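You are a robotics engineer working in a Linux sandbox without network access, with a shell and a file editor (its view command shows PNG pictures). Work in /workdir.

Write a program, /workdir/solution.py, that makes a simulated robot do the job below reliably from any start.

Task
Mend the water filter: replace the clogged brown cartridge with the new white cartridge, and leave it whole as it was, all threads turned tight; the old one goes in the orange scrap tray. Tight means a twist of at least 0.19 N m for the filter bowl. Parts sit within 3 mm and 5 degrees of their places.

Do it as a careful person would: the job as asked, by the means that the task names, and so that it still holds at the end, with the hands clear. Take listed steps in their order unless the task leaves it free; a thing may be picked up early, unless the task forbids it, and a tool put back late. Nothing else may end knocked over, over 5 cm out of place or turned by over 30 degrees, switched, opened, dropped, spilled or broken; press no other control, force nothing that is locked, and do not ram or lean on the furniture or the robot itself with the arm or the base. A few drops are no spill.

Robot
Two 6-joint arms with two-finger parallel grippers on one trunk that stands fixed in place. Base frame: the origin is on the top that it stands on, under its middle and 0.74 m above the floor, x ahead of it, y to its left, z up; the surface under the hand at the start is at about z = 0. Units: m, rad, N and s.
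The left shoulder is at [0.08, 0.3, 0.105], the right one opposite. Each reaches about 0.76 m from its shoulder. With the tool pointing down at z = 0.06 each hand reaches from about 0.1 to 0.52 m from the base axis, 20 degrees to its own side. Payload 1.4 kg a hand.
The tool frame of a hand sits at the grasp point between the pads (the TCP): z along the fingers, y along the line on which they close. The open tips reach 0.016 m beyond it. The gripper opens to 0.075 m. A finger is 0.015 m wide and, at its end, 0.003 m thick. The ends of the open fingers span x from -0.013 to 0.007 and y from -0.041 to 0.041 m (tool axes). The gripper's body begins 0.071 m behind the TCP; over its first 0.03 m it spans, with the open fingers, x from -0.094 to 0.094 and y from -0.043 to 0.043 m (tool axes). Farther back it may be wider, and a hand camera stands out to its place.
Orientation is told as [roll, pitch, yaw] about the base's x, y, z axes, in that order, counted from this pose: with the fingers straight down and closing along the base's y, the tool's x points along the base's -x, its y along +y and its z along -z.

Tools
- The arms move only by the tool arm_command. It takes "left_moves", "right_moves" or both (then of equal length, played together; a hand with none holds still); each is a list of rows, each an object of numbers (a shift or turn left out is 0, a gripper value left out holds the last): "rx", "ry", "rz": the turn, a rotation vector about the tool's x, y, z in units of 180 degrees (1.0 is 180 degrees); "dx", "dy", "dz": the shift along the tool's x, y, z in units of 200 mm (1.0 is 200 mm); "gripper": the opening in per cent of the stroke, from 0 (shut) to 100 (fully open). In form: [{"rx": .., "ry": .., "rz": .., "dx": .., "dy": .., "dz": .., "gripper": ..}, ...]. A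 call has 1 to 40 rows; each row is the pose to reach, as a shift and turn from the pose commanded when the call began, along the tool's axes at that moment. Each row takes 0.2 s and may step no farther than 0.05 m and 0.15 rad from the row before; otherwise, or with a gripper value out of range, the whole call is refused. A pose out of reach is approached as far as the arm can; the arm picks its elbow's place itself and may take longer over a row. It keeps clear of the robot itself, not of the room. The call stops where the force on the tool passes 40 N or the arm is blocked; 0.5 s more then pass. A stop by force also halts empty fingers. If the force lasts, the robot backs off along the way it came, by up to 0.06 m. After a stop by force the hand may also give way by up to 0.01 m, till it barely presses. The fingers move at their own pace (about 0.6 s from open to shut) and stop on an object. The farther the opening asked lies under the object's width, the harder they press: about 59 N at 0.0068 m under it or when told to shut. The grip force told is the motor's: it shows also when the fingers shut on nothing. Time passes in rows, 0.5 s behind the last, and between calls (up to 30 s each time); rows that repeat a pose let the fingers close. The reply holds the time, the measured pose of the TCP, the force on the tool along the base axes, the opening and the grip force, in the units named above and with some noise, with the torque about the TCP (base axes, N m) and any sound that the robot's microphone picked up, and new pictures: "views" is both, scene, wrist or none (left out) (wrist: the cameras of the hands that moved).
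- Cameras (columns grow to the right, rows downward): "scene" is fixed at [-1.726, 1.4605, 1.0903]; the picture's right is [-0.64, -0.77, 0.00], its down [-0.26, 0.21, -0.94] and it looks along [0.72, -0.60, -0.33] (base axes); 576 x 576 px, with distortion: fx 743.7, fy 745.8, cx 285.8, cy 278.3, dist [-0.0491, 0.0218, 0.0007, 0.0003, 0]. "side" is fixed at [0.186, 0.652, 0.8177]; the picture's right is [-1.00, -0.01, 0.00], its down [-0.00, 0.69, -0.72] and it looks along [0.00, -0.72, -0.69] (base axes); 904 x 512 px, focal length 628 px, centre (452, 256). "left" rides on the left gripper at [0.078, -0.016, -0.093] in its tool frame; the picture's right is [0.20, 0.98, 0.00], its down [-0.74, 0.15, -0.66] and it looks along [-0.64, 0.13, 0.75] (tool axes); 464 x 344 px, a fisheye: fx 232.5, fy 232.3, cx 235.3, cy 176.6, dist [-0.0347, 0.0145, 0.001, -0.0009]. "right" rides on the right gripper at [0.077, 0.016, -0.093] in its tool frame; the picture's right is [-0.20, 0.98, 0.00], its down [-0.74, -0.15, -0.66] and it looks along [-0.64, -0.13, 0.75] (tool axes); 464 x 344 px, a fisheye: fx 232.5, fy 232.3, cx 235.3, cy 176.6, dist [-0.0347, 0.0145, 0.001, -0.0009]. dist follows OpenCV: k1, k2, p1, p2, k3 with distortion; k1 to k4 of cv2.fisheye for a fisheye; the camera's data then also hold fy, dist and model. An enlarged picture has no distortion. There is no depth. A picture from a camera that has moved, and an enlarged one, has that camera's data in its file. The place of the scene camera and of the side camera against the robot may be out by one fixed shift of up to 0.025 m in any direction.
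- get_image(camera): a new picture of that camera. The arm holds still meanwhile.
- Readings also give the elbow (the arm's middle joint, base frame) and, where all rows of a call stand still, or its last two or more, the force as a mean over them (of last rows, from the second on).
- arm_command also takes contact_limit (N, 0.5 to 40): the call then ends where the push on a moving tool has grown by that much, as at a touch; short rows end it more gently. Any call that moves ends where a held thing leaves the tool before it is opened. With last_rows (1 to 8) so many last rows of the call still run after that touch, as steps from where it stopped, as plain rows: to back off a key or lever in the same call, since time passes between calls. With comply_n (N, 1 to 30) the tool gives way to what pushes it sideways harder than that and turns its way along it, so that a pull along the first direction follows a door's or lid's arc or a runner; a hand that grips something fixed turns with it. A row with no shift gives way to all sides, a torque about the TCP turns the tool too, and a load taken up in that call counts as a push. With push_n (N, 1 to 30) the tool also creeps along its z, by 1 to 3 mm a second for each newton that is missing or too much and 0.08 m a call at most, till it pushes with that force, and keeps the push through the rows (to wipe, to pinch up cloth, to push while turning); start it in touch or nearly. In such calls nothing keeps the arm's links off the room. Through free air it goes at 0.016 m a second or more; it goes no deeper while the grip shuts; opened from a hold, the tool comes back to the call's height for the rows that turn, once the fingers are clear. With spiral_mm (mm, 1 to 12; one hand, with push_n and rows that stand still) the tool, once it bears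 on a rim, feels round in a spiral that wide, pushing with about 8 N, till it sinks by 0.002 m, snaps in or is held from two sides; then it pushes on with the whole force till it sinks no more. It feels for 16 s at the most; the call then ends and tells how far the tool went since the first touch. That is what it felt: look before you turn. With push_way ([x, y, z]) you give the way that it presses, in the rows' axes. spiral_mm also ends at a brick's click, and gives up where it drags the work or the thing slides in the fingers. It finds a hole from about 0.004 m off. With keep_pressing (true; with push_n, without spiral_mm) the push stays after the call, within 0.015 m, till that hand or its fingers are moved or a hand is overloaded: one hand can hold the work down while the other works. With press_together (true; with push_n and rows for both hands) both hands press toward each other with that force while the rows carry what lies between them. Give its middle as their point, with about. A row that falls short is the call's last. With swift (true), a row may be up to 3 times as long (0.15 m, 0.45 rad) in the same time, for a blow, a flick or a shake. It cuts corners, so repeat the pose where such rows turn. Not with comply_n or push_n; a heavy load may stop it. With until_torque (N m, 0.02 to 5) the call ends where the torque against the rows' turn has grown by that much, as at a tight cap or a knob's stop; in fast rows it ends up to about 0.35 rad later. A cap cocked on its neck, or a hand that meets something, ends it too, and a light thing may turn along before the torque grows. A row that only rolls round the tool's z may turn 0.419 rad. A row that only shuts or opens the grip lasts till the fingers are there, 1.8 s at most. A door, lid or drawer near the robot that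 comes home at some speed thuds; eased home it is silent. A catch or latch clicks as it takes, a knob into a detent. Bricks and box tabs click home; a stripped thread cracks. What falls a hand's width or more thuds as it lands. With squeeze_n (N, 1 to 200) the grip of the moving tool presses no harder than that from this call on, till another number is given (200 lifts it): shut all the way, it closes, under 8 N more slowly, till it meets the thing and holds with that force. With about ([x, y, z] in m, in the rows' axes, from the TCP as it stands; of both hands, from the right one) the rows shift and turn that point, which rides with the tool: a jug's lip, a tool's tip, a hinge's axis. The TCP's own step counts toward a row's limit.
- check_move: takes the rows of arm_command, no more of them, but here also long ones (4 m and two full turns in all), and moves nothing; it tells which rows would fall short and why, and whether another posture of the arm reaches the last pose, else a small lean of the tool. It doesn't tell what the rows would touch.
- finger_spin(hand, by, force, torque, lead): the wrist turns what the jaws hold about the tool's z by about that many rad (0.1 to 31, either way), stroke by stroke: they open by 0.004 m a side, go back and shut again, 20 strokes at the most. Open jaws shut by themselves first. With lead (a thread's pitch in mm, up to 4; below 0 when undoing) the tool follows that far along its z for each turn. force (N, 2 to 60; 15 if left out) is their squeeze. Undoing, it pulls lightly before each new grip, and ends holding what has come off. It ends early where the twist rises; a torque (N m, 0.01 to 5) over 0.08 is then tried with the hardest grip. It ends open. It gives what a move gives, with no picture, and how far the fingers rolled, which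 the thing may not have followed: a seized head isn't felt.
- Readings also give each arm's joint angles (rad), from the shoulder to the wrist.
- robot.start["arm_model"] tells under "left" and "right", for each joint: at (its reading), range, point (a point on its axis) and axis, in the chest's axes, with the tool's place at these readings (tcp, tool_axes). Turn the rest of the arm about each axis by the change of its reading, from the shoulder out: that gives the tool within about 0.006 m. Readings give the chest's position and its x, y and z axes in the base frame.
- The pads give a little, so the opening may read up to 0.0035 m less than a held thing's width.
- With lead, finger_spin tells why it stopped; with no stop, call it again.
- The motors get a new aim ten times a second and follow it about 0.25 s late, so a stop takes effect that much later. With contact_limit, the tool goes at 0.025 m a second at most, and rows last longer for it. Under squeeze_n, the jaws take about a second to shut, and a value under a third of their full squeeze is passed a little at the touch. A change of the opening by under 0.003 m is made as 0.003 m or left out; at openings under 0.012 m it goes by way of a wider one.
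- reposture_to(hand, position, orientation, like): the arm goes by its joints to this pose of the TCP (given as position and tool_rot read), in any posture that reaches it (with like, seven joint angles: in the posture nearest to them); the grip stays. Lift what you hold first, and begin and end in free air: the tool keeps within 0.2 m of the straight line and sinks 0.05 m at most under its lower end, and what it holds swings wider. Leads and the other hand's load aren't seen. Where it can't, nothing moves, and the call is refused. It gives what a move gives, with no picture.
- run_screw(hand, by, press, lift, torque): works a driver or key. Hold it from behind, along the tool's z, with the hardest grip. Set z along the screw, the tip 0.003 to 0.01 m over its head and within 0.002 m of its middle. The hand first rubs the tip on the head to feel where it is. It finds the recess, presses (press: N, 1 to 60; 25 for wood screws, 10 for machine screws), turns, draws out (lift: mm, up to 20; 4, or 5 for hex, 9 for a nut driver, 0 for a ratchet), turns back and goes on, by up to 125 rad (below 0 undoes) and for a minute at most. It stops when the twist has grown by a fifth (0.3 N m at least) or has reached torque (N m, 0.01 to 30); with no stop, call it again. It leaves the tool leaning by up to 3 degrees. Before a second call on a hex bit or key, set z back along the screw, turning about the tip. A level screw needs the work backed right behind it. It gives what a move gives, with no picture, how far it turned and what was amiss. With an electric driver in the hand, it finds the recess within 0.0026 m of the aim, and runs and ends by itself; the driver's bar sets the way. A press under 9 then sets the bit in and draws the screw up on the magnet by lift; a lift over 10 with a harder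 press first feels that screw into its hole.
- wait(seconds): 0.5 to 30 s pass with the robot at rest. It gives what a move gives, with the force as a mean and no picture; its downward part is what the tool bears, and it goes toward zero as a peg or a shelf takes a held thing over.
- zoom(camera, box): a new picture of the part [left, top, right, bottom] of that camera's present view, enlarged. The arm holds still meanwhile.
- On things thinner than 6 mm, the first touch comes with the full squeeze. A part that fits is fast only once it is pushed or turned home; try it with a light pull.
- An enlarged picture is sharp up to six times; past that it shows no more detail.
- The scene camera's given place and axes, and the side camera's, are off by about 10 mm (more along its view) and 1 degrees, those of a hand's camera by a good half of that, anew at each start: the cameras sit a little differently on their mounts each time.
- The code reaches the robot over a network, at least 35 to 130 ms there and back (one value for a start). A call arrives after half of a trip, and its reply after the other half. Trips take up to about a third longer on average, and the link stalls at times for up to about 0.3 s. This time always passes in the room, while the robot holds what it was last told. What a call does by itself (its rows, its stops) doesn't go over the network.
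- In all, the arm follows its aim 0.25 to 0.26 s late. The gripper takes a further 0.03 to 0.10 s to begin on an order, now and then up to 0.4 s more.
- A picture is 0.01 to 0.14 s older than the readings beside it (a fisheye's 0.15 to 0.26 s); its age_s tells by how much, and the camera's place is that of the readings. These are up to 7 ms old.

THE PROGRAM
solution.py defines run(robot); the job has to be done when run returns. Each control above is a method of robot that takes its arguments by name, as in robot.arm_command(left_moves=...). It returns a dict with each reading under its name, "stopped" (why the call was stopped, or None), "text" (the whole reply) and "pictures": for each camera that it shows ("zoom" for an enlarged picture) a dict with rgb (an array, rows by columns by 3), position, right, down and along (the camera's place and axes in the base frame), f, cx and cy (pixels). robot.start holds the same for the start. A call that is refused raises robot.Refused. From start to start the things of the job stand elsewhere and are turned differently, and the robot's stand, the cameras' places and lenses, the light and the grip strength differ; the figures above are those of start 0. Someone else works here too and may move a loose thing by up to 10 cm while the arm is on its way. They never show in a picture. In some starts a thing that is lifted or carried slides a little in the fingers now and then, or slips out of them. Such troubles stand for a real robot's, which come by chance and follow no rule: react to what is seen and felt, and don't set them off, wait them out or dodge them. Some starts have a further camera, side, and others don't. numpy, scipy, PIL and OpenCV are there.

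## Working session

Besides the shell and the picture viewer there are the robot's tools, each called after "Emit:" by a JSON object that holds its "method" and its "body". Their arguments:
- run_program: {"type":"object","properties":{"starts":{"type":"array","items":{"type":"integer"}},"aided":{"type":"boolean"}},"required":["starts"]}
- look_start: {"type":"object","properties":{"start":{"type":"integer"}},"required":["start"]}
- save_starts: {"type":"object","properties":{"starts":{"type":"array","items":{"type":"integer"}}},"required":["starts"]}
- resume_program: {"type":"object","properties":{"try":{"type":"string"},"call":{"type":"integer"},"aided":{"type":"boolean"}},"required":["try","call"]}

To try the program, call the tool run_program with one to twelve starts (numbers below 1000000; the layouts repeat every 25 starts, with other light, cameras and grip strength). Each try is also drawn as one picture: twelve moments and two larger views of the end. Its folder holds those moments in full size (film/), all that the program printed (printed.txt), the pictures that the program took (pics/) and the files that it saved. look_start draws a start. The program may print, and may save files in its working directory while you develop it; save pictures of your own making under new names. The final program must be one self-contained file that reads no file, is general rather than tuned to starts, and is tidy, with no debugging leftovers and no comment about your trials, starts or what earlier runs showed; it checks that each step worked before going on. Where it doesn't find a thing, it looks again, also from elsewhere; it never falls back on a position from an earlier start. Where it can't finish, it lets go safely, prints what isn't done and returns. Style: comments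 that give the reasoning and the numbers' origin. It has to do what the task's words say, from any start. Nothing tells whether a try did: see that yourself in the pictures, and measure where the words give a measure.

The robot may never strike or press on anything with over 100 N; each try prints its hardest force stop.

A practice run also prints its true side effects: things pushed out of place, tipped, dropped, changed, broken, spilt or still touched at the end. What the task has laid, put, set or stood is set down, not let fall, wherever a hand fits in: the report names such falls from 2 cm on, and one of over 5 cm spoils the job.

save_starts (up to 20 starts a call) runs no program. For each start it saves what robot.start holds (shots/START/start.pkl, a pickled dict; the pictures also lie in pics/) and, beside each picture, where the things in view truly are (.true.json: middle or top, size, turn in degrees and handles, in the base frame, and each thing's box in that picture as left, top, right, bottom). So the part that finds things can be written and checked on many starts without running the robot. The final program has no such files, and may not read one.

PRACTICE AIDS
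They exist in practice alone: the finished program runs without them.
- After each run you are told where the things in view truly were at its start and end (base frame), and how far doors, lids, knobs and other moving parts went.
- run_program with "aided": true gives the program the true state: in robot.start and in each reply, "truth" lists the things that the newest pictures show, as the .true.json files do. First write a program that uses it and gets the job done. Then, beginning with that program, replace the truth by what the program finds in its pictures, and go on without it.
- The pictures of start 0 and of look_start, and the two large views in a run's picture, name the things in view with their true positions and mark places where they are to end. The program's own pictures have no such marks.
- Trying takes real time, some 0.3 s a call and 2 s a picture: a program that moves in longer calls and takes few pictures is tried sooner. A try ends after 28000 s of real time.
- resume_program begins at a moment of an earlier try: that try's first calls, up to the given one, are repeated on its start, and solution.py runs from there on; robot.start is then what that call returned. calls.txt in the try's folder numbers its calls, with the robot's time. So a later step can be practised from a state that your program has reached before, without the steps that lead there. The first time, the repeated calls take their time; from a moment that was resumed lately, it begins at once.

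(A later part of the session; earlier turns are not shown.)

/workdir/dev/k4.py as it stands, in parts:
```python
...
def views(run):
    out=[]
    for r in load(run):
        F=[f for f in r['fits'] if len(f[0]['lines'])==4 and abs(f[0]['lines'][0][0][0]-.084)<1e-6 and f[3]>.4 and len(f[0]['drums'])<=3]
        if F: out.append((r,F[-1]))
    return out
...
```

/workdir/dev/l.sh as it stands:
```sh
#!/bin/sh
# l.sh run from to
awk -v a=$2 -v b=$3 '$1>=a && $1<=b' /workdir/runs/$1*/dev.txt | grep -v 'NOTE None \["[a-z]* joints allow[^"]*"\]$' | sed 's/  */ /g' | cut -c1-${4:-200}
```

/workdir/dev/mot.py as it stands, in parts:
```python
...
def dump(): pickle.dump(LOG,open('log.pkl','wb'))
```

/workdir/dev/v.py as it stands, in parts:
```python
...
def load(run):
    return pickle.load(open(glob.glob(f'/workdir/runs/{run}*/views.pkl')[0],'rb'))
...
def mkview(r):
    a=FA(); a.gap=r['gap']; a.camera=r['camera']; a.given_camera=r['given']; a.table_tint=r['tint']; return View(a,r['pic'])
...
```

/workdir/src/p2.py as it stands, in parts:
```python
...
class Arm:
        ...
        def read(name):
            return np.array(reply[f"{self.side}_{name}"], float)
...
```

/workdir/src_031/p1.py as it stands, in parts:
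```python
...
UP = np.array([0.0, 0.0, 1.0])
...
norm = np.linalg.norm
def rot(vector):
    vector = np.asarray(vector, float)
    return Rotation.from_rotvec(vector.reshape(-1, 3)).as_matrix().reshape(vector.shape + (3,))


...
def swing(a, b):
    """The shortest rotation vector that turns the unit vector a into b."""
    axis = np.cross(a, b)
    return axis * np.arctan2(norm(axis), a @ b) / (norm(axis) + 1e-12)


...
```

```bash
cd /workdir && cat dev/v.py; K=2 python3 dev/v.py 035_start128 488 490 494 508; sh dev/l.sh 035_start136 196 240 210 | grep -v "head pan" | head -70
```

```text
# v.py run n1 n2 ... : overlays of the fits in these pictures
exec(open('/workdir/dev/off.py').read()); use('p1','p2','p3','p4','p5')
def load(run):
    return pickle.load(open(glob.glob(f'/workdir/runs/{run}*/views.pkl')[0],'rb'))
class FA: pass
def mkview(r):
    a=FA(); a.gap=r['gap']; a.camera=r['camera']; a.given_camera=r['given']; a.table_tint=r['tint']; return View(a,r['pic'])
if __name__=='__main__':
    R={r['n']:r for r in load(sys.argv[1])}; ims=[]; k=float(__import__('os').environ.get('K',1.4))
    for n in sys.argv[2:]:
        n,_,w=n.partition(':'); r=R[min(R,key=lambda m:abs(m-int(n)))]; v=mkview(r); im=up(v.rgb,k); F=r['fits']
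        if w: F=[F[int(i)] for i in w.split(',') if i!='x']
        for i,f in enumerate(F):
            v.screens=[(Shape(**s),p) for s,p in f[5]]; dots(im,v.outline(Shape(**f[0]),f[2],np.zeros(3),.003)[0],k,[(255,255,0),(255,0,255),(0,255,255),(255,0,0)][i%4],10)
        cv2.putText(im,'%d %s'%(r['n'],' '.join('%.2f'%f[3] for f in F)),(5,20),0,.6,(0,255,0),2); ims.append(im)
    sheet(ims,3 if len(ims)>4 else 2)
 196 295.7 LOOK r tray(191 -94 14 t0) whit(14 116 16 t0) brow(166 129 58 t0) mesh(166 129 76 t0) resi(166 130 93 t0) mesh(166 130 111 t0) carb(166 131 128 t0) top (166 131 146 t0) bowl(166 129 226 t1 y30)
 196 295.7 fit 0.75 L0.33 at [172.2 119.0 148.7] moved [-0.0 -0.2 -0.1] lean [2.9 -0.1] <- measure_load
 196 295.7 fit 0.75 L0.33 at [172.2 119.0 148.7] moved [-0.0 -0.2 -0.1] lean [2.9 -0.1] <- measure_load
 196 295.7 fit 0.71 L0.37 at [163.8 116.8 -5.5] moved [-0.9 -0.3 -1.4] lean [3.1 0.7] <- follow
 197 297.2 . r n4 p [176.7 111.5 251.1] aim-p [-1.7 -1.3 -3.6] [-1.0 0.2 0.7] F [-1.7 -4.4 -5.6] T [20.0 0.0 -50.0] gap 67.2 Y29/255
 197 297.2 > recover
 197 297.2 STEP ['bas+bro+low+res+upp+car+str', 'whi'] [None, 'bow']
 197 297.2 > set_aside right
 199 302.9 . r n24 p [260.0 -278.1 117.3] aim-p [-1.1 -7.1 0.8] [-1.3 0.1 -1.1] F [1.4 0.9 0.3] T [30.0 -20.0 60.0] gap 67.2 Y-65/126
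 200 302.9 LOOK r tray(191 -94 14 t0) whit(14 116 16 t0) brow(166 129 58 t0) mesh(166 129 76 t0) resi(166 130 93 t0) mesh(166 130 111 t0) bowl(263 -278 126 t4 y-65) carb(166 131 128 t0) top (166 131 146 t0)
 200 302.9 fit 0.81 L0.32 at [266.5 -275.4 44.8] moved [-0.3 -0.2 0.2] lean [0.2 -4.5] <- measure_load
 200 302.9 fit 0.83 L0.32 at [266.5 -275.4 44.8] moved [-0.3 -0.1 0.3] lean [0.2 -4.6] <- measure_load
 201 304.2 . r n3 p [260.6 -283.6 107.3] aim-p [-0.3 -3.8 1.6] [-1.3 -0.5 -0.0] F [-0.6 2.5 5.2] T [10.0 200.0 20.0] gap 67.2 Y-67/75
 201 304.2 > lower right 0.0600
 202 305.0 . r n1 p [261.3 -284.0 105.6] aim-p [-1.0 -3.4 0.8] [-1.0 -0.1 0.3] F [-2.1 0.3 6.3] T [-50.0 320.0 -50.0] gap 67.2 Y-67/75
 203 305.7 . r n1 p [264.3 -286.0 105.1] aim-p [-4.0 -1.4 -1.2] [-0.7 0.8 0.8] F [-2.1 1.7 8.2] T [-60.0 330.0 -30.0] gap 67.2 Y-68/75
 204 306.5 . r n1 p [267.0 -287.5 104.9] aim-p [-6.7 0.1 -3.5] [-0.4 1.9 1.3] F [-2.8 2.8 10.4] T [-70.0 270.0 -100.0] gap 67.2 Y-68/76
 204 306.5 < lower 0.0024
 205 307.8 . r n3 p [254.3 -283.8 110.2] aim-p [1.8 0.0 6.0] [0.0 -0.8 0.7] F [-0.6 0.1 -3.4] T [-40.0 -50.0 -40.0] gap 67.2 Y-66/78
 205 307.8 ! TROUBLE the place meant for the bowl isn't bare table
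 205 307.8 > recover
 205 307.8 STEP ['bas+bro+low+res+upp+car+str', 'whi'] [None, 'bow']
 205 307.8 > set_aside right
 207 310.6 . r n10 p [342.9 -292.5 111.2] aim-p [2.5 2.9 6.6] [0.1 -1.2 1.7] F [-0.9 -0.4 4.2] T [-90.0 200.0 -70.0] gap 67.2 Y-26/79
 208 310.6 LOOK r tray(191 -94 14 t0) whit(14 116 16 t0) brow(166 129 58 t0) mesh(166 129 76 t0) bowl(335 -297 79 t14 y-26) resi(166 130 93 t0) mesh(166 130 111 t0) carb(166 131 128 t0) top (166 131 146 t0)
 208 310.6 fit 0.27 L0.33 at [343.7 -287.2 37.2] moved [-1.6 0.1 -1.3] lean [3.8 -2.6] <- measure_load
 208 310.6 fit 0.38 L0.34 at [329.6 -293.7 36.4] moved [-15.8 -6.4 -2.1] lean [11.7 1.0] <- measure_load
 209 312.3 . r n5 p [350.9 -288.0 109.4] aim-p [-0.5 2.0 3.2] [0.8 -0.3 0.0] F [ 0.8 -1.9 1.9] T [-140.0 120.0 -30.0] gap 67.2 Y-24/79
 209 312.3 > lower right 0.0600
 210 313.0 . r n1 p [352.3 -287.2 109.3] aim-p [-1.9 1.2 0.8] [0.6 0.0 -0.0] F [-1. -0.7 4.5] T [-120.0 180.0 -40.0] gap 67.2 Y-24/80
 211 313.8 . r n1 p [354.1 -287.1 108.7] aim-p [-3.7 1.1 -1.1] [0.4 0.7 -0.2] F [ 0.3 -0.1 3.7] T [-130.0 180.0 -20.0] gap 67.2 Y-24/80
 212 314.6 . r n1 p [355.7 -286.6 108.5] aim-p [-5.3 0.6 -3.4] [0.1 1.2 -0.2] F [-1.3 -0.2 5.9] T [-120.0 150.0 -30.0] gap 67.2 Y-24/80
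 212 314.6 < lower 0.0009
 213 315.7 . r n3 p [347.3 -284.7 116.5] aim-p [0.7 -3.4 4.3] [-1.3 -0.8 -0.1] F [ 1.2 -0.8 -4. ] T [60.0 -70.0 -30.0] gap 67.2 Y-24/87
 213 315.7 ! TROUBLE the place meant for the bowl isn't bare table
 213 315.7 > recover
 213 315.7 STEP ['bas+bro+low+res+upp+car+str', 'whi'] [None, 'bow']
 213 315.7 > set_aside right
 215 318.2 . r n9 p [428.3 -285.6 115.1] aim-p [3.9 -1.3 5.9] [-0.8 -1.5 -0.3] F [-0.9 -0.7 0.2] T [0.0 50.0 0.0] gap 67.2 Y-52/88
 216 318.2 LOOK r tray(191 -94 14 t0) whit(14 116 16 t0) brow(166 129 58 t0) mesh(166 129 76 t0) bowl(412 -284 88 t22 y-52) resi(166 130 93 t0) mesh(166 130 111 t0) carb(166 131 128 t0) top (166 131 146 t0)
 216 318.2 fit 0.30 L0.31 at [425.0 -279.2 40.1] moved [-2.3 2.3 0.4] lean [2.5 -4.8] <- measure_load
 216 318.2 fit 0.42 L0.35 at [406.7 -278.0 39.1] moved [-20.6 3.5 -0.6] lean [14.5 -5.8] <- measure_load
 217 320.1 . r n6 p [435.0 -285.8 109.4] aim-p [1.7 -2.8 7.9] [-1.2 -1.7 -0.2] F [ 3.9 -0.6 -0.5] T [60.0 80.0 40.0] gap 67.2 Y-51/82
 217 320.1 > lower right 0.0600
 218 320.9 . r n1 p [433.7 -285.5 106.8] aim-p [3.0 -3.1 8.0] [-1.1 -1.6 -0.3] F [ 1.7 -0.3 -0.6] T [70.0 60.0 30.0] gap 67.2 Y-51/80
 219 321.6 . r n1 p [434.9 -285.6 105.8] aim-p [1.8 -3.0 6.5] [-1.1 -1.5 -0.2] F [-0.7 -0.4 0.9] T [70.0 100.0 30.0] gap 67.2 Y-51/79
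 220 322.4 . r n1 p [436.0 -285.6 103.9] aim-p [0.7 -3.0 5.9] [-1.2 -1.3 -0.2] F [-0.9 0.2 2. ] T [60.0 110.0 30.0] gap 67.2 Y-51/77
 221 323.1 . r n1 p [436.6 -285.8 103.6] aim-p [0.1 -2.8 3.7] [-1.2 -0.9 -0.2] F [-0.1 -0.3 1.6] T [50.0 110.0 40.0] gap 67.2 Y-51/77
 222 324.0 . r n1 p [437.6 -285.3 103.2] aim-p [-0.9 -3.3 1.6] [-1.1 -0.4 -0.2] F [-1.5 -0.3 3.3] T [60.0 140.0 50.0] gap 67.2 Y-51/77
 223 324.7 . r n1 p [439.1 -285.5 103.1] aim-p [-2.4 -3.1 -0.8] [-1.1 0.3 -0.1] F [-1.3 -0.7 4.9] T [30.0 150.0 -10.0] gap 67.2 Y-51/77
 223 324.7 < lower 0.0063
 224 326.1 . r n4 p [434.9 -287.2 122.1] aim-p [-0.0 -1.1 3.2] [-0.5 -0.3 0.6] F [ 1. 0.1 -3.9] T [0.0 -90.0 -50.0] gap 67.2 Y-51/95
 224 326.1 ! TROUBLE the place meant for the bowl isn't bare table
 224 326.1 > recover
 224 326.1 STEP ['bas+bro+low+res+upp+car+str', 'whi'] [None, 'bow']
 224 326.1 > set_aside right
 226 329.3 . r n12 p [297.0 -372.7 119.9] aim-p [0.1 2.2 4.7] [0.6 -0.2 0.8] F [ 0.8 3. -3.2] T [-100.0 40.0 -40.0] gap 67.2 Y-26/86
 227 329.3 LOOK r tray(191 -94 14 t0) whit(14 116 16 t0) brow(166 129 58 t0) mesh(166 129 76 t0) bowl(286 -381 86 t12 y-26) resi(166 130 93 t0) mesh(166 130 111 t0) carb(166 131 128 t0) top (166 131 146 t0)
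 227 329.3 fit 0.31 L0.35 at [291.5 -370.9 40.2] moved [-0.8 -0.1 -0.2] lean [2.4 -1.8] <- measure_load
 227 329.3 fit 0.37 L0.39 at [283.4 -374.8 38.7] moved [-9.0 -4.0 -1.8] lean [11.2 1.9] <- measure_load
 228 331.0 . r n5 p [295.0 -373.4 117.2] aim-p [-1.6 2.2 1.7] [0.2 -0.6 0.8] F [-0.2 -2.1 -0.2] T [-40.0 60.0 -70.0] gap 67.2 Y-26/83
 228 331.0 > lower right 0.0600
 229 331.8 . r n1 p [295.4 -372.4 115.6] aim-p [-2.0 1.2 0.8] [0.1 -0.4 0.7] F [-0.3 -3.7 -0.2] T [20.0 80.0 -30.0] gap 67.2 Y-26/82
 230 332.5 . r n1 p [296.0 -372.9 114.4] aim-p [-2.6 1.7 -0.5] [0.2 -0.3 0.7] F [-0.8 -0.1 1.6] T [-10.0 10.0 -60.0] gap 67.2 Y-26/80
 231 333.3 . r n1 p [295.7 -372.5 112.3] aim-p [-2.3 1.3 -0.9] [0.2 -0.3 0.7] F [-2. -2.3 0.1] T [-30.0 50.0 -30.0] gap 67.2 Y-26/78
 232 334.0 . r n1 p [295.6 -371.7 109.8] aim-p [-2.2 0.5 -0.9] [0.2 -0.3 0.7] F [-1.2 -0.8 0.4] T [-50.0 40.0 -50.0] gap 67.2 Y-26/76
 233 334.8 . r n1 p [295.9 -372.3 107.7] aim-p [-2.5 1.1 -1.3] [-0.0 -0.4 0.7] F [-1.2 -0.1 1.1] T [20.0 90.0 -20.0] gap 67.2 Y-26/74
 234 335.6 . r n1 p [296.5 -371.7 107.2] aim-p [-3.1 0.5 -3.3] [0.1 0.2 0.4] F [-1.5 -1.1 2.4] T [0.0 170.0 0.0] gap 67.2 Y-25/74
 235 336.3 . r n1 p [297.4 -370.9 107.0] aim-p [-4.0 -0.3 -5.6] [0.2 1.0 -0.2] F [-1.9 -1.1 5. ] T [70.0 200.0 -20.0] gap 67.2 Y-25/74
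 235 336.3 < lower 0.0102
```

View /workdir/pics/m.png

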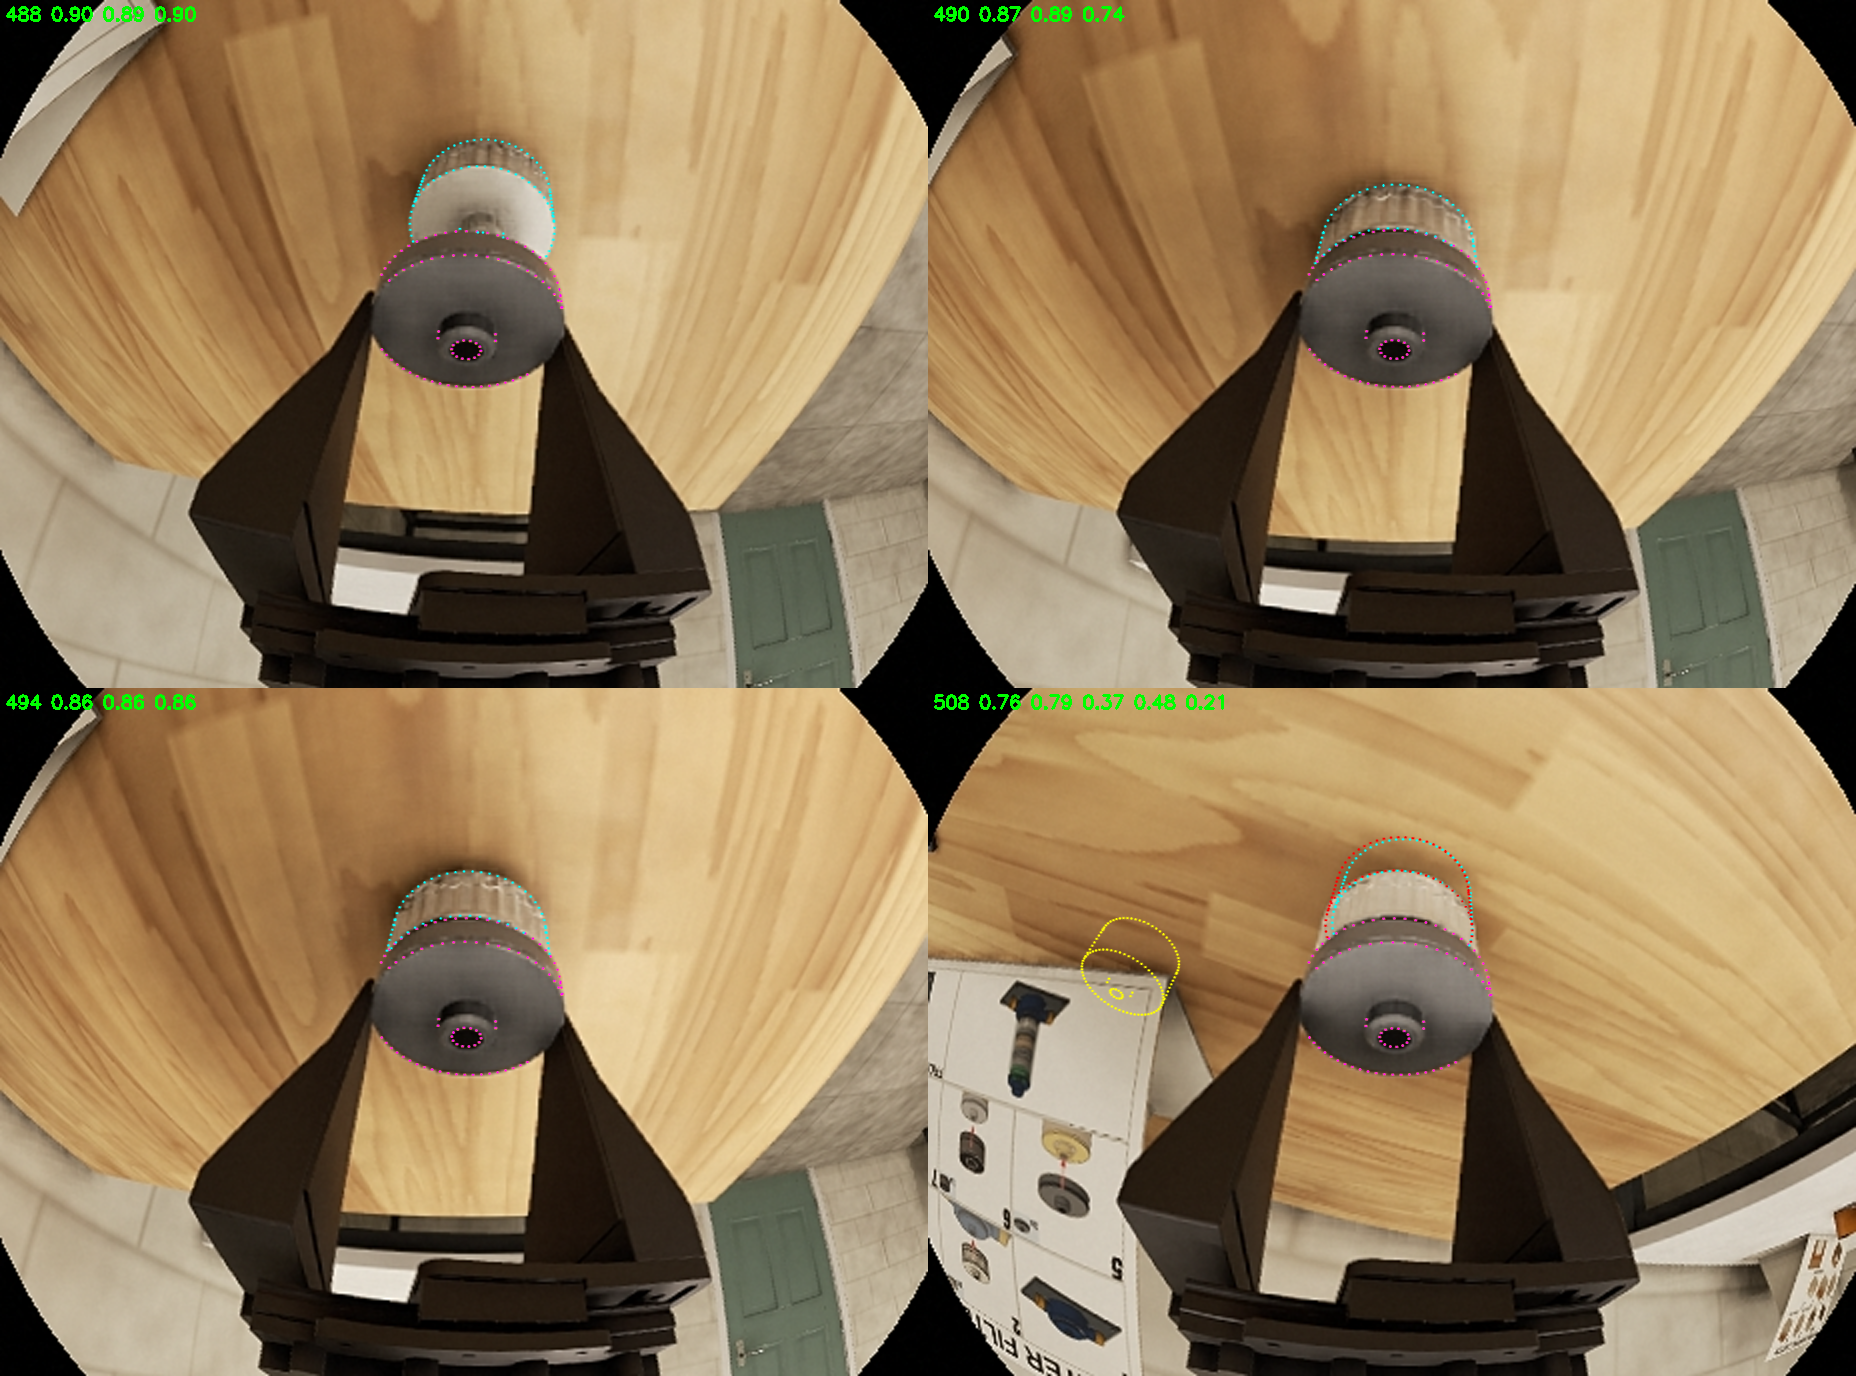

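```bash
cd /workdir && for d in runs/0{26,27,28,29,30,31,32,35}_*; do [ -f $d/dev.txt ] && grep -H -E "TROUBLE" $d/dev.txt | grep -E "left the tool|didn't come up|bare table|made out|tray's floor" | sed 's/  */ /g; s/runs\///; s/\/dev.txt//' | uniq | cut -c1-150 | head -5; done; ls -d runs/0{26,27,28,29,30,31,32,35}_* | wc -l; sh dev/l.sh 035_start136 322 345 260 | grep -v "head pan" | head -40
```

```text
026_start1: 239 358.4 ! TROUBLE the place meant for the upper mesh isn't bare table
026_start1: 250 372.8 ! TROUBLE the place meant for the upper mesh isn't bare table
026_start1: 263 385.5 ! TROUBLE the place meant for the upper mesh isn't bare table
029_start26: 301 412.9 ! TROUBLE the brown cartridge can't be made out from the other hand
029_start26: 313 428.7 ! TROUBLE the brown cartridge can't be made out from the other hand
029_start27: 202 315.8 ! TROUBLE the place meant for the bowl isn't bare table
029_start33: 316 425.6 ! TROUBLE the brown cartridge can't be made out in the hand
029_start34: 310 403.1 ! TROUBLE the place meant for the bowl isn't bare table
029_start34: 323 418.6 ! TROUBLE the place meant for the bowl isn't bare table
030_start28: 666 820.5 ! TROUBLE the place meant for the lower mesh isn't bare table
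030_start28: 674 826.6 ! TROUBLE the place meant for the lower mesh isn't bare table
030_start28: 682 834.1 ! TROUBLE the place meant for the lower mesh isn't bare table
030_start35: 777 1120.8 ! TROUBLE the resin cartridge didn't come up
030_start37: 395 516.1 ! TROUBLE the left hand was stopped: stopped in row 3 (left hand): the held thing left the tool; the commanded pose is now the 
031_start67: 453 634.5 ! TROUBLE the place meant for the upper mesh isn't bare table
031_start67: 462 646.0 ! TROUBLE the place meant for the upper mesh isn't bare table
031_start74: 441 540.5 ! TROUBLE the resin cartridge didn't come up
031_start74: 695 859.4 ! TROUBLE the left arm was stopped on its way: stopped in row 1 (right hand): the held thing left the tool; the commanded pose 
032_start51: 444 532.7 ! TROUBLE the resin cartridge didn't come up
035_start128: 659 848.5 ! TROUBLE the place meant for the lower mesh isn't bare table
035_start128: 667 857.0 ! TROUBLE the place meant for the lower mesh isn't bare table
035_start128: 676 873.7 ! TROUBLE the place meant for the lower mesh isn't bare table
035_start136: 205 307.8 ! TROUBLE the place meant for the bowl isn't bare table
035_start136: 213 315.7 ! TROUBLE the place meant for the bowl isn't bare table
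035_start136: 224 326.1 ! TROUBLE the place meant for the bowl isn't bare table
035_start136: 328 439.6 ! TROUBLE the left arm was stopped on its way: stopped in row 29 (left hand): the held thing left the tool; the commanded pose
60
 322 426.7 LOOK l tray(191 -94 14 t0) whit(14 116 16 t0) resi(496 -344 16 t0) mesh(496 -344 34 t0) carb(497 -344 51 t0) brow(166 130 58 t0) top (497 -344 69 t0) bowl(271 -383 73 t0 y16) mesh(166 130 76 t0)
 322 426.7 fit 0.81 L0.28 at [24.4 121.9 -1.5] moved [-0.1 0.3 0.0] lean [0.9 -1.4] <- follow
 323 428.8 . l n1 g0 30 p [25.4 125.1 20.4] aim-p [0.6 1.0 -0.3] [0.4 -0.3 -0.4] F [-1.2 -0.6 0.1] T [-30.0 0.0 20.0] gap 51.2 Y16/73
 324 428.8 LOOK l tray(191 -94 14 t0) whit(16 117 16 t0) resi(496 -344 16 t0) mesh(496 -344 34 t0) carb(497 -344 51 t0) brow(166 130 58 t0) top (497 -344 69 t0) bowl(271 -383 73 t0 y16) mesh(166 130 76 t0)
 324 428.8 fit 0.74 L0.19 at [26.7 121.7 -1.1] moved [2.3 -0.2 0.4] lean [1.0 -1.7] <- follow
 325 432.1 . l n13 p [26.3 123.9 65.1] aim-p [0.0 1.2 1.1] [0.3 0.1 -0.3] F [ 0. 0.6 -1.9] T [-50.0 10.0 30.0] gap 51.2 Y16/73
 326 432.1 LOOK l tray(191 -94 14 t0) resi(496 -344 16 t0) mesh(496 -344 34 t0) carb(497 -344 51 t0) brow(166 130 58 t0) whit(16 115 61 t0) top (497 -344 69 t0) bowl(271 -383 73 t0 y16) mesh(166 130 76 t0)
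 326 432.1 > parting white cartridge whi 
 326 432.1 fit 0.10 L0.29 at [28.5 123.3 -2.5] moved [1.8 1.5 -1.4] lean [1.0 -1.6] <- fit
 326 432.1 fit 0.68 L0.19 at [27.4 122.0 44.7] moved [-0.6 1.2 0.8] lean [0.9 -1.8] <- fit
 326 432.1 < parting whi
 326 432.1 > recover
 326 432.1 STEP ['bas+bro+low', 'bow', 'res+upp+car+str'] ['whi', None]
 326 432.1 > set_aside left
 328 439.6 NOTE stopped in row 29 (left hand): the held thing left the tool; the commanded pose is now the measured one ['stopped in row 29 (left hand): the held thing left the tool; the commanded pose is now the measured one']
 328 439.6 . l n29 p [210.3 385.8 67.8] aim-p [0.0 0.0 0.0] [0.0 0.0 0.0] F [2.4 0. 1.9] T [40.0 -50.0 30.0] gap 32.5 Y16/73
 328 439.6 ! TROUBLE the left arm was stopped on its way: stopped in row 29 (left hand): the held thing left the tool; the commanded pose is now the measured one
 328 439.6 > recover
 328 439.6 STEP ['bas+bro+low', 'bow', 'res+upp+car+str', 'whi'] [None, None]
 328 439.6 > take filter bro+low left h0.033/t10 -0.9934
 329 440.9 . l n1 g100 200 p [210.0 385.9 68.0] aim-p [0.3 -0.1 -0.2] [-0.0 0.1 -0.1] F [-0.5 0.3 0.1] T [-20.0 10.0 -30.0] gap 75.0 Y16/73
 331 446.5 . l n24 p [177.2 121.7 125.9] aim-p [-2.5 2.3 0.2] [0.6 0.7 0.6] F [0.4 0.3 1.4] T [-20.0 -30.0 -30.0] gap 75.0 Y16/73
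 332 446.5 LOOK l tray(191 -94 14 t0) whit(235 385 16 t0) resi(496 -344 16 t0) mesh(496 -344 34 t0) carb(497 -344 51 t0) brow(166 130 58 t0) top (497 -344 69 t0) bowl(271 -383 73 t0 y16) mesh(166 130 76 t0)
 332 446.5 fit 0.71 L1.09 at [162.6 142.4 0.4] moved [-16.1 24.6 0.4] lean [2.4 -1.4] <- find
 332 446.5 > close_in left filter 0.0416
 333 448.1 . l n4 p [162.9 147.1 125.8] aim-p [-1.6 1.2 1.0] [0.2 0.5 -0.5] F [ 0.1 -2.8 1.8] T [-10.0 -70.0 50.0] gap 75.0 Y16/73
 334 448.1 LOOK l tray(191 -94 14 t0) whit(235 385 16 t0) resi(496 -344 16 t0) mesh(496 -344 34 t0) carb(497 -344 51 t0) brow(166 130 58 t0) top (497 -344 69 t0) bowl(271 -383 73 t0 y16) mesh(166 130 76 t0)
 334 448.1 fit 0.67 L1.17 at [161.9 142.2 0.2] moved [-0.7 -0.1 -0.1] lean [2.7 -1.4] <- follow
 335 449.8 . l n4 p [163.4 144.6 104.7] aim-p [1.7 -3.4 -0.8] [-0.7 0.1 -0.7] F [-0.8 -1. 1.5] T [40.0 -10.0 40.0] gap 75.0 Y16/73
 336 449.8 LOOK l tray(191 -94 14 t0) whit(235 385 16 t0) resi(496 -344 16 t0) mesh(496 -344 34 t0) carb(497 -344 51 t0) brow(166 130 58 t0) top (497 -344 69 t0) bowl(271 -383 73 t0 y16) mesh(166 130 76 t0)
 336 449.8 fit 0.64 L1.13 at [163.6 139.8 -0.1] moved [1.7 -2.4 -0.3] lean [2.6 -1.1] <- follow
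 337 450.9 . l n2 p [166.2 140.6 103.2] aim-p [1.6 -3.3 1.3] [-0.9 -0.3 -0.4] F [-2.4 1.3 -1.3] T [70.0 20.0 80.0] gap 75.0 Y16/73
 338 450.9 LOOK l tray(191 -94 14 t0) whit(235 385 16 t0) resi(496 -344 16 t0) mesh(496 -344 34 t0) carb(497 -344 51 t0) brow(166 130 58 t0) top (497 -344 69 t0) bowl(271 -383 73 t0 y16) mesh(166 130 76 t0)
 338 450.9 fit 0.64 L1.12 at [163.7 139.8 -0.2] moved [0.0 0.0 -0.0] lean [2.6 -1.2] <- follow
 339 452.4 . l n4 p [167.0 138.4 84.9] aim-p [1.6 -1.0 -1.2] [-0.1 -0.5 0.9] F [0.8 0.5 0.8] T [40.0 20.0 -60.0] gap 75.0 Y16/73
 340 452.4 LOOK l tray(191 -94 14 t0) whit(235 385 16 t0) resi(496 -344 16 t0) mesh(496 -344 34 t0) carb(497 -344 51 t0) brow(166 130 58 t0) top (497 -344 69 t0) bowl(271 -383 73 t0 y16) mesh(166 130 76 t0)
 340 452.4 fit 0.66 L1.09 at [164.3 138.9 -0.6] moved [0.6 -1.0 -0.5] lean [2.4 -1.3] <- follow
 341 453.6 . l n2 p [167.3 137.2 83.6] aim-p [2.4 -2.3 0.7] [-0.6 -0.6 0.7] F [-0.5 1.7 -0.9] T [50.0 50.0 -60.0] gap 75.0 Y16/73
 342 453.6 LOOK l tray(191 -94 14 t0) whit(235 385 16 t0) resi(496 -344 16 t0) mesh(496 -344 34 t0) carb(497 -344 51 t0) brow(166 130 58 t0) top (497 -344 69 t0) bowl(271 -383 73 t0 y16) mesh(166 130 76 t0)
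 342 453.6 fit 0.65 L1.09 at [164.4 139.1 -0.0] moved [0.1 0.3 0.6] lean [2.4 -1.2] <- follow
```

```bash
cd /workdir && cat dev/off.py dev/ld.py; cat dev/w2.py | head -60
```

```text
import sys,json,glob,pickle,time
def use(*fs):
    for f in fs: exec(compile(open(f'/workdir/src/{f}.py').read(),f,'exec'),globals())
def truth(s):
    T={}
    for f in glob.glob(f'/workdir/shots/{s%25}/pics/*.true.json'):
        for t in json.load(open(f))['things']:
            if 'centre' in t: T[t['name']]=(np.array(t['centre'][:2]+[0.]),np.radians(t['yaw']))
    return dict(filter=T['filter bowl'],white=T['white cartridge'],tray=T['orange scrap tray'],leaflet=T['filter leaflet'])
class Fake:
    def __init__(s,n): s.start=pickle.load(open(f'/workdir/shots/{n}/start.pkl','rb'))
from PIL import Image
def up(rgb,k): return np.ascontiguousarray(cv2.resize(rgb,None,fx=k,fy=k,interpolation=cv2.INTER_CUBIC if k>1 else cv2.INTER_AREA))
def sheet(ims,cols,f='/workdir/pics/m.png'):
    h=max(i.shape[0] for i in ims); w=max(i.shape[1] for i in ims); W=np.zeros((h*((len(ims)+cols-1)//cols),w*cols,3),np.uint8)
    for n,i in enumerate(ims): W[n//cols*h:n//cols*h+i.shape[0],n%cols*w:n%cols*w+i.shape[1]]=i
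    Image.fromarray(W).save(f)
import numpy as np
np.set_printoptions(precision=4,suppress=True,linewidth=200)
class Mock(Fake):
    """perfect kinematics, blank pictures"""
    class Refused(Exception): pass
    def __init__(s,n):
        super().__init__(n); s.t=0; s.calls=0; s.fr=1; s.Q={}; s.R={}
        s.P={k:(np.array(s.start[k+'_position'],float),Rotation.from_euler('xyz',s.start[k+'_tool_rot']).as_matrix()@DOWN) for k in('left','right')}; s.G={k:.075 for k in s.P}
    def reply(s):
        r=dict(stopped=None,text='',t=s.t,pictures={})
        for k,(p,R) in {**s.P,**s.R}.items(): r.update({k+'_position':p,k+'_tool_rot':Rotation.from_matrix(R@DOWN).as_euler('xyz'),k+'_ft_force':[0,0,0],k+'_torque':[0,0,0],k+'_finger_gap':s.G[k]})
        return r
    def arm_command(s,**kw):
        s.calls+=1; n=0
        for k in s.P:
            rows=kw.get(k+'_moves')
            if not rows: continue
            assert len(rows)<=40; a=last=s.P[k]; n=len(rows)
            for r in rows:
                P=compose(a,(np.array([r.get(x,0) for x in('dx','dy','dz')])*.2,rot(np.array([r.get(x,0) for x in('rx','ry','rz')])*np.pi)))
                assert norm(P[0]-last[0])<=.05 and norm(rotvec(P[1]@last[1].T))<=.15,('step',norm(P[0]-last[0]),norm(rotvec(P[1]@last[1].T))); last=P
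                if 'gripper' in r: s.G[k]=r['gripper']*.00075
                if s.fr:
                    foot=np.array(s.start['arm_model'][k]['point'][0])*[1,1,0]; qa=solve_arm(foot,*P)[0]; f=s.fr*np.array([.2,.24,.2,.75,.68,.75])*DEG
                    s.Q[k]=np.clip(s.Q.get(k,qa),qa-f,qa+f); s.R[k]=tool_at(foot,s.Q[k])
            s.P[k]=last
        s.t+=.2*n+.7
        return s.reply()
    def check_move(s,**kw): return dict(text='every row is in reach')
    def get_image(s,camera): return dict(pictures={camera:s.start['pictures'][camera]},text='')
    def wait(s,seconds): return s.reply()
def mkarms(s):
    m=Mock(s); room=fixtures(); arms=[Arm(m,h,room) for h in ('left','right')]; arms[0].other,arms[1].other=arms[::-1]; return m,room,arms
def dots(im,uv,k=1,col=(255,255,0),r=12):
    for u in uv: cv2.circle(im,tuple(np.round(((u+0.5)*k-0.5)*16).astype(int)),r,col,-1,cv2.LINE_AA,4)
    return im
def overlay(v,shape,pose,im=None,k=1,col=(255,255,0),step=.003):
    im=up(v.rgb,k) if im is None else im
    return dots(im,v.outline(shape,pose,np.zeros(3),step)[0],k,col)
def maskim(v):
    g=np.stack(np.meshgrid(np.linspace(-1.1,1.1,400),np.linspace(-.8,.8,300)),-1).reshape(-1,2); t=norm(g,axis=1)[:,None]
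    X=v.eye+np.c_[g/t*np.sin(t),np.cos(t)]@v.axes.T; sh=v.shows(X); im=v.rgb.copy(); uv=np.rint(v.project(X[~sh])).astype(int)
    ok=(uv>=0).all(1)&(uv<[464,344]).all(1); uv=uv[ok][::3]; im[uv[:,1],uv[:,0]]=(0,255,255); return im
# load a saved state into a mock job
exec(open('/workdir/dev/off.py').read()); use('p1','p2','p3','p4','p5','p6','p7_8') if 0 else None
use('p1','p2','p3','p4','p5','p6'); exec(compile(open('/workdir/src/p7.py').read()+open('/workdir/src/p8.py').read(),'p78','exec'))
PARTS={p.name:p for p in CLOGGED+[WHITE]}
def pload(d):
    if not d: return None
    p=Pile([]); vars(p).update(d); p.parts=[PARTS[n] for n in d['parts']]; return p
def job(run,n):
    st=pickle.load(open(glob.glob(f'/workdir/runs/{run}*/state_{n}.pkl')[0],'rb')); m=Mock(0); m.start=st['start']; s=Job(m)
    s.piles=[pload(p) for p in st['piles']]; s.filter=s.piles[0]; s.tray.pose=st['tray']; s.leaflet.pose=st['leaflet']; vars(s).update(st['job'])
    for a,(h,hold,v) in zip(s.arms,st['arms']): vars(a).update(v); a.held=pload(h); a.hold=hold and Hold(*hold); m.P[a.side]=a.aim
    for th in (s.tray,s.leaflet,*s.piles): s.place(th,th.pose)
    s.room['wall']=wall_behind(s.filter.pose,s.leaflet.pose); return s
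exec(open('/workdir/dev/off.py').read()); use('p1','p2','p3','p4','p5')
ims=[]
for n in (1,2,0,3,6,13):
    S=pickle.load(open(f'/workdir/shots/{n}/start.pkl','rb')); T=truth(n)
    pic=S['pictures'].get('side') or S['pictures']['scene']
    if n in (1,2): pic=S['pictures']['scene']
    p,R=camera_pose(pic); im=pic['rgb'].copy()
    yaw=np.round((T['filter'][1])/(45*DEG))*45*DEG; nn=heading(yaw+np.pi/2); t=heading(yaw)
    for d,col in ((.45,(255,0,0)),(.5,(0,0,255)),(-.245,(0,160,0))):
        X=T['filter'][0]+d*nn+np.linspace(-.9,.9,40)[:,None]*t
        uv=cv2.projectPoints((X-p)@R,np.zeros(3),np.zeros(3),np.array([[pic['f'],0,pic['cx']],[0,pic.get('fy',pic['f']),pic['cy']],[0,0,1.]]),np.array(pic.get('dist',[0]*5),float))[0][:,0]
        dots(im,uv,1,col,20)
    ims.append(cv2.resize(im,None,fx=600/im.shape[1],fy=600/im.shape[1]))
sheet(ims,3)
for run,ns in (('029_start26',(265,299)),):
  for r in pickle.load(open(f'/workdir/runs/{run}/views.pkl','rb')):
    if r['side']=='right' and r['n']>260:
        tool=compose(camera_pose(r['pic']),inverse(r['given'])); e=solve_arm(np.array([.06,-.3,0]),*tool)[2][1]; print(r['n'],tool[0],e,(e-[.4,-.279,0])@heading(np.radians(225)))
```

```bash
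cd /workdir && cat > dev/q1.py <<'E'
exec(open('/workdir/dev/v.py').read().split("if __name__")[0])
import os
def cases():
  for d in sorted(glob.glob('/workdir/runs/03[0125]_*')):
    if not os.path.exists(d+'/views.pkl'): continue
    for r in pickle.load(open(d+'/views.pkl','rb')):
        F=r['fits']; T=r.get('truth')
        if not T or len(F)!=3: continue
        a,b=F[0][0]['drums'],F[2][0]['drums']
        if len(a)==2 and abs(a[0][0]-.0275)<1e-5 and len(b)==2 and abs(b[0][2]-.025)<1e-5 and b[0][0]<.027:
            W=[t for t in T if 'white' in t['name'] and 'centre' in t]; M=[t for t in T if 'mesh' in t['name'] and 'centre' in t]
            if not W or not M: continue
            w=np.array(W[0]['centre']); m=min((np.array(t['centre']) for t in M),key=lambda c:norm(c-w))
            if norm(m-w)<.09 and w[2]<.018: yield d[14:],r,w-.016*UP,m-.0085*UP
if __name__=='__main__':
  C=list(cases()); pickle.dump(C,open('/workdir/dev/q1.pkl','wb'))
  last=None
  for d,r,w,m in C:
    F=r['fits']; v=mkview(r); M=F[1][2] if F[1][3]>F[0][3]+.06 else F[0][2]; W=F[2][2]
    L=rot(swing(W[1][:,2],UP)); est=L@(M[0]-W[0]); ray=L@(W[0]+.015*UP-v.eye); f=ray*[1,1,0]/norm(ray[:2]); e=est-(m-w)
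    if d!=last or 1: print(d,r['n'],'R%.4f'%F[2][0]['drums'][0][0],'h %.0f'%((m-w)[2]*1000-25),'err fwd %.1f side %.1f up %.1f'%(e@f*1000,e@np.cross(UP,f)*1000,e[2]*1000),'m %.2f %.2f'%(F[0][3],F[2][3]))
    last=d
E
python3 dev/q1.py | awk '{k=$1; c[k]++; if(c[k]<=3) print}'
```

```text
030_start35 686 R0.0260 h 47 err fwd 3.5 side -0.5 up -2.6 m 0.67 0.84
030_start35 688 R0.0260 h 44 err fwd 3.0 side -0.6 up -2.0 m 0.69 0.81
030_start35 690 R0.0260 h 14 err fwd 3.6 side -0.6 up -4.2 m 0.69 0.76
030_start36 352 R0.0260 h 46 err fwd 1.5 side -1.0 up -1.3 m 0.82 0.88
030_start36 354 R0.0260 h 44 err fwd 1.3 side -0.4 up -2.1 m 0.77 0.92
030_start36 356 R0.0260 h 14 err fwd 1.4 side 0.9 up -4.0 m 0.64 0.87
030_start39 435 R0.0260 h 42 err fwd 3.7 side 1.1 up -2.5 m 0.74 0.86
030_start39 437 R0.0260 h 48 err fwd 4.6 side 0.3 up -2.3 m 0.75 0.86
030_start39 439 R0.0260 h 48 err fwd 3.4 side 0.8 up -2.7 m 0.80 0.93
030_start44 500 R0.0260 h 47 err fwd 2.3 side 0.1 up -1.4 m 0.83 0.88
030_start44 502 R0.0260 h 47 err fwd 2.4 side -0.1 up -2.0 m 0.83 0.89
030_start44 504 R0.0260 h 14 err fwd 2.4 side -0.1 up -4.1 m 0.76 0.86
030_start47 385 R0.0260 h 40 err fwd 1.1 side -0.5 up -1.7 m 0.81 0.90
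030_start47 387 R0.0260 h 47 err fwd 1.4 side -0.3 up -1.6 m 0.84 0.92
030_start47 389 R0.0260 h 14 err fwd 1.1 side 0.3 up -3.8 m 0.77 0.80
030_start51 311 R0.0260 h 46 err fwd 2.8 side 0.8 up -2.4 m 0.81 0.74
030_start51 313 R0.0260 h 49 err fwd 2.9 side 0.3 up -3.1 m 0.75 0.80
030_start51 315 R0.0260 h 14 err fwd 2.6 side 0.5 up -5.8 m 0.81 0.66
031_start28 467 R0.0260 h 42 err fwd -0.4 side -0.3 up 0.4 m 0.81 0.84
031_start28 469 R0.0260 h 44 err fwd 0.7 side 0.4 up -0.7 m 0.82 0.76
031_start28 471 R0.0260 h 12 err fwd -0.4 side 1.0 up -0.4 m 0.84 0.76
031_start54 341 R0.0260 h 44 err fwd 1.2 side 1.7 up 0.2 m 0.85 0.92
031_start54 343 R0.0260 h 44 err fwd 2.7 side 0.9 up -0.5 m 0.86 0.90
031_start54 345 R0.0260 h 14 err fwd 0.2 side 1.2 up -2.9 m 0.76 0.87
031_start65 343 R0.0260 h 40 err fwd 1.9 side 0.5 up -1.2 m 0.86 0.95
031_start65 345 R0.0260 h 46 err fwd 2.8 side 0.3 up -1.5 m 0.87 0.91
031_start65 347 R0.0260 h 46 err fwd 2.4 side -0.6 up -1.9 m 0.84 0.93
031_start67 360 R0.0260 h 42 err fwd 3.2 side -1.4 up -2.7 m 0.78 0.94
031_start67 362 R0.0260 h 46 err fwd 3.0 side -0.3 up -2.9 m 0.78 0.95
031_start67 364 R0.0260 h 16 err fwd 1.8 side -0.4 up -4.4 m 0.73 0.92
031_start68 351 R0.0260 h 49 err fwd 2.5 side 1.3 up -1.9 m 0.75 0.90
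031_start68 353 R0.0260 h 44 err fwd 1.5 side 0.4 up -1.9 m 0.75 0.88
031_start68 355 R0.0260 h 14 err fwd 2.6 side 0.8 up -3.8 m 0.79 0.95
031_start70 428 R0.0260 h 44 err fwd 2.4 side 0.8 up -1.2 m 0.69 0.85
031_start70 430 R0.0260 h 47 err fwd 2.4 side 0.4 up -1.7 m 0.69 0.80
031_start70 432 R0.0260 h 14 err fwd 1.3 side 0.2 up -4.3 m 0.70 0.85
031_start71 395 R0.0260 h 44 err fwd 2.0 side -0.0 up -2.8 m 0.71 0.93
031_start71 397 R0.0260 h 49 err fwd 2.8 side 0.7 up -3.7 m 0.73 0.84
031_start71 399 R0.0260 h 16 err fwd 2.2 side 0.8 up -4.2 m 0.59 0.71
032_start44 492 R0.0268 h 48 err fwd -1.6 side -0.0 up 2.0 m 0.84 0.89
032_start44 494 R0.0268 h 42 err fwd -1.7 side -0.1 up 2.1 m 0.80 0.92
032_start44 496 R0.0268 h 10 err fwd -1.9 side -0.4 up -0.2 m 0.73 0.87
032_start51 346 R0.0268 h 46 err fwd -0.8 side -0.2 up 2.9 m 0.81 0.84
032_start51 348 R0.0268 h 42 err fwd -1.1 side -0.1 up 1.8 m 0.80 0.79
032_start51 350 R0.0268 h 8 err fwd -2.3 side -0.0 up 0.4 m 0.74 0.71
032_start74 520 R0.0268 h 40 err fwd -1.3 side -0.8 up 2.6 m 0.81 0.89
032_start74 522 R0.0268 h 40 err fwd -2.6 side -0.5 up 2.4 m 0.83 0.94
032_start74 524 R0.0268 h 12 err fwd -1.5 side 0.1 up -0.2 m 0.80 0.82
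032_start75 507 R0.0268 h 46 err fwd -0.3 side 0.3 up 2.4 m 0.87 0.95
032_start75 509 R0.0268 h 42 err fwd -1.3 side 0.1 up 2.1 m 0.79 0.90
032_start75 511 R0.0268 h 8 err fwd -1.8 side 0.1 up 0.3 m 0.76 0.94
032_start81 386 R0.0268 h 44 err fwd -0.8 side -0.1 up 2.2 m 0.73 0.84
032_start81 388 R0.0268 h 42 err fwd -0.9 side -1.0 up 2.2 m 0.79 0.81
032_start81 390 R0.0268 h 8 err fwd -1.6 side -0.6 up 0.2 m 0.72 0.82
032_start82 439 R0.0268 h 40 err fwd 24.2 side -34.7 up 1.8 m 0.63 0.26
032_start82 467 R0.0268 h 40 err fwd -1.6 side 0.3 up 1.9 m 0.69 0.79
032_start82 469 R0.0268 h 8 err fwd -1.6 side -0.0 up -0.3 m 0.63 0.70
032_start93 405 R0.0268 h 42 err fwd 0.4 side -1.4 up 3.0 m 0.83 0.88
032_start93 408 R0.0268 h 40 err fwd -0.8 side 0.0 up 2.7 m 0.85 0.87
032_start93 410 R0.0268 h 44 err fwd 0.8 side -1.4 up 2.1 m 0.81 0.90
032_start94 521 R0.0268 h 50 err fwd -0.3 side 0.2 up 1.6 m 0.80 0.90
032_start94 523 R0.0268 h 44 err fwd -0.7 side 0.8 up 0.5 m 0.68 0.90
032_start94 525 R0.0268 h 44 err fwd -0.4 side 0.9 up 0.6 m 0.74 0.89
035_start128 488 R0.0268 h 40 err fwd -2.4 side -0.7 up 3.5 m 0.90 0.90
035_start128 490 R0.0268 h 4 err fwd -3.9 side -0.4 up 2.9 m 0.87 0.74
035_start130 447 R0.0268 h 47 err fwd -0.5 side 0.4 up 1.4 m 0.70 0.88
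035_start130 449 R0.0268 h 9 err fwd -2.5 side 1.5 up -1.0 m 0.64 0.93
035_start130 451 R0.0268 h 12 err fwd -0.2 side -0.8 up -0.3 m 0.67 0.71
035_start132 457 R0.0268 h 40 err fwd -1.7 side -1.4 up 1.6 m 0.75 0.92
035_start132 459 R0.0268 h 9 err fwd -1.6 side -0.5 up -0.3 m 0.72 0.83
035_start132 461 R0.0268 h 12 err fwd -0.6 side -0.7 up -1.3 m 0.71 0.90
035_start138 356 R0.0268 h 42 err fwd -1.3 side -0.3 up 3.2 m 0.83 0.92
035_start138 358 R0.0268 h 44 err fwd -0.3 side -0.8 up 2.0 m 0.75 0.85
035_start138 360 R0.0268 h 12 err fwd -0.7 side -0.3 up 1.1 m 0.71 0.75
035_start141 507 R0.0268 h 48 err fwd 0.3 side 0.2 up 2.1 m 0.79 0.90
035_start141 509 R0.0268 h 9 err fwd -2.1 side 0.4 up 0.1 m 0.84 0.93
035_start141 511 R0.0268 h 12 err fwd 0.5 side 0.2 up 0.6 m 0.74 0.74
035_start142 442 R0.0268 h 44 err fwd -1.6 side 0.7 up 2.3 m 0.72 0.92
035_start142 444 R0.0268 h 42 err fwd -0.8 side 0.4 up 1.9 m 0.81 0.91
035_start142 446 R0.0268 h 8 err fwd -2.1 side 0.1 up -0.1 m 0.68 0.81
035_start144 493 R0.0268 h 46 err fwd -1.7 side 0.7 up 2.0 m 0.86 0.92
035_start144 495 R0.0268 h 9 err fwd -1.2 side 0.4 up -0.2 m 0.75 0.91
035_start144 497 R0.0268 h 12 err fwd 0.2 side 0.1 up -1.0 m 0.76 0.82
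```

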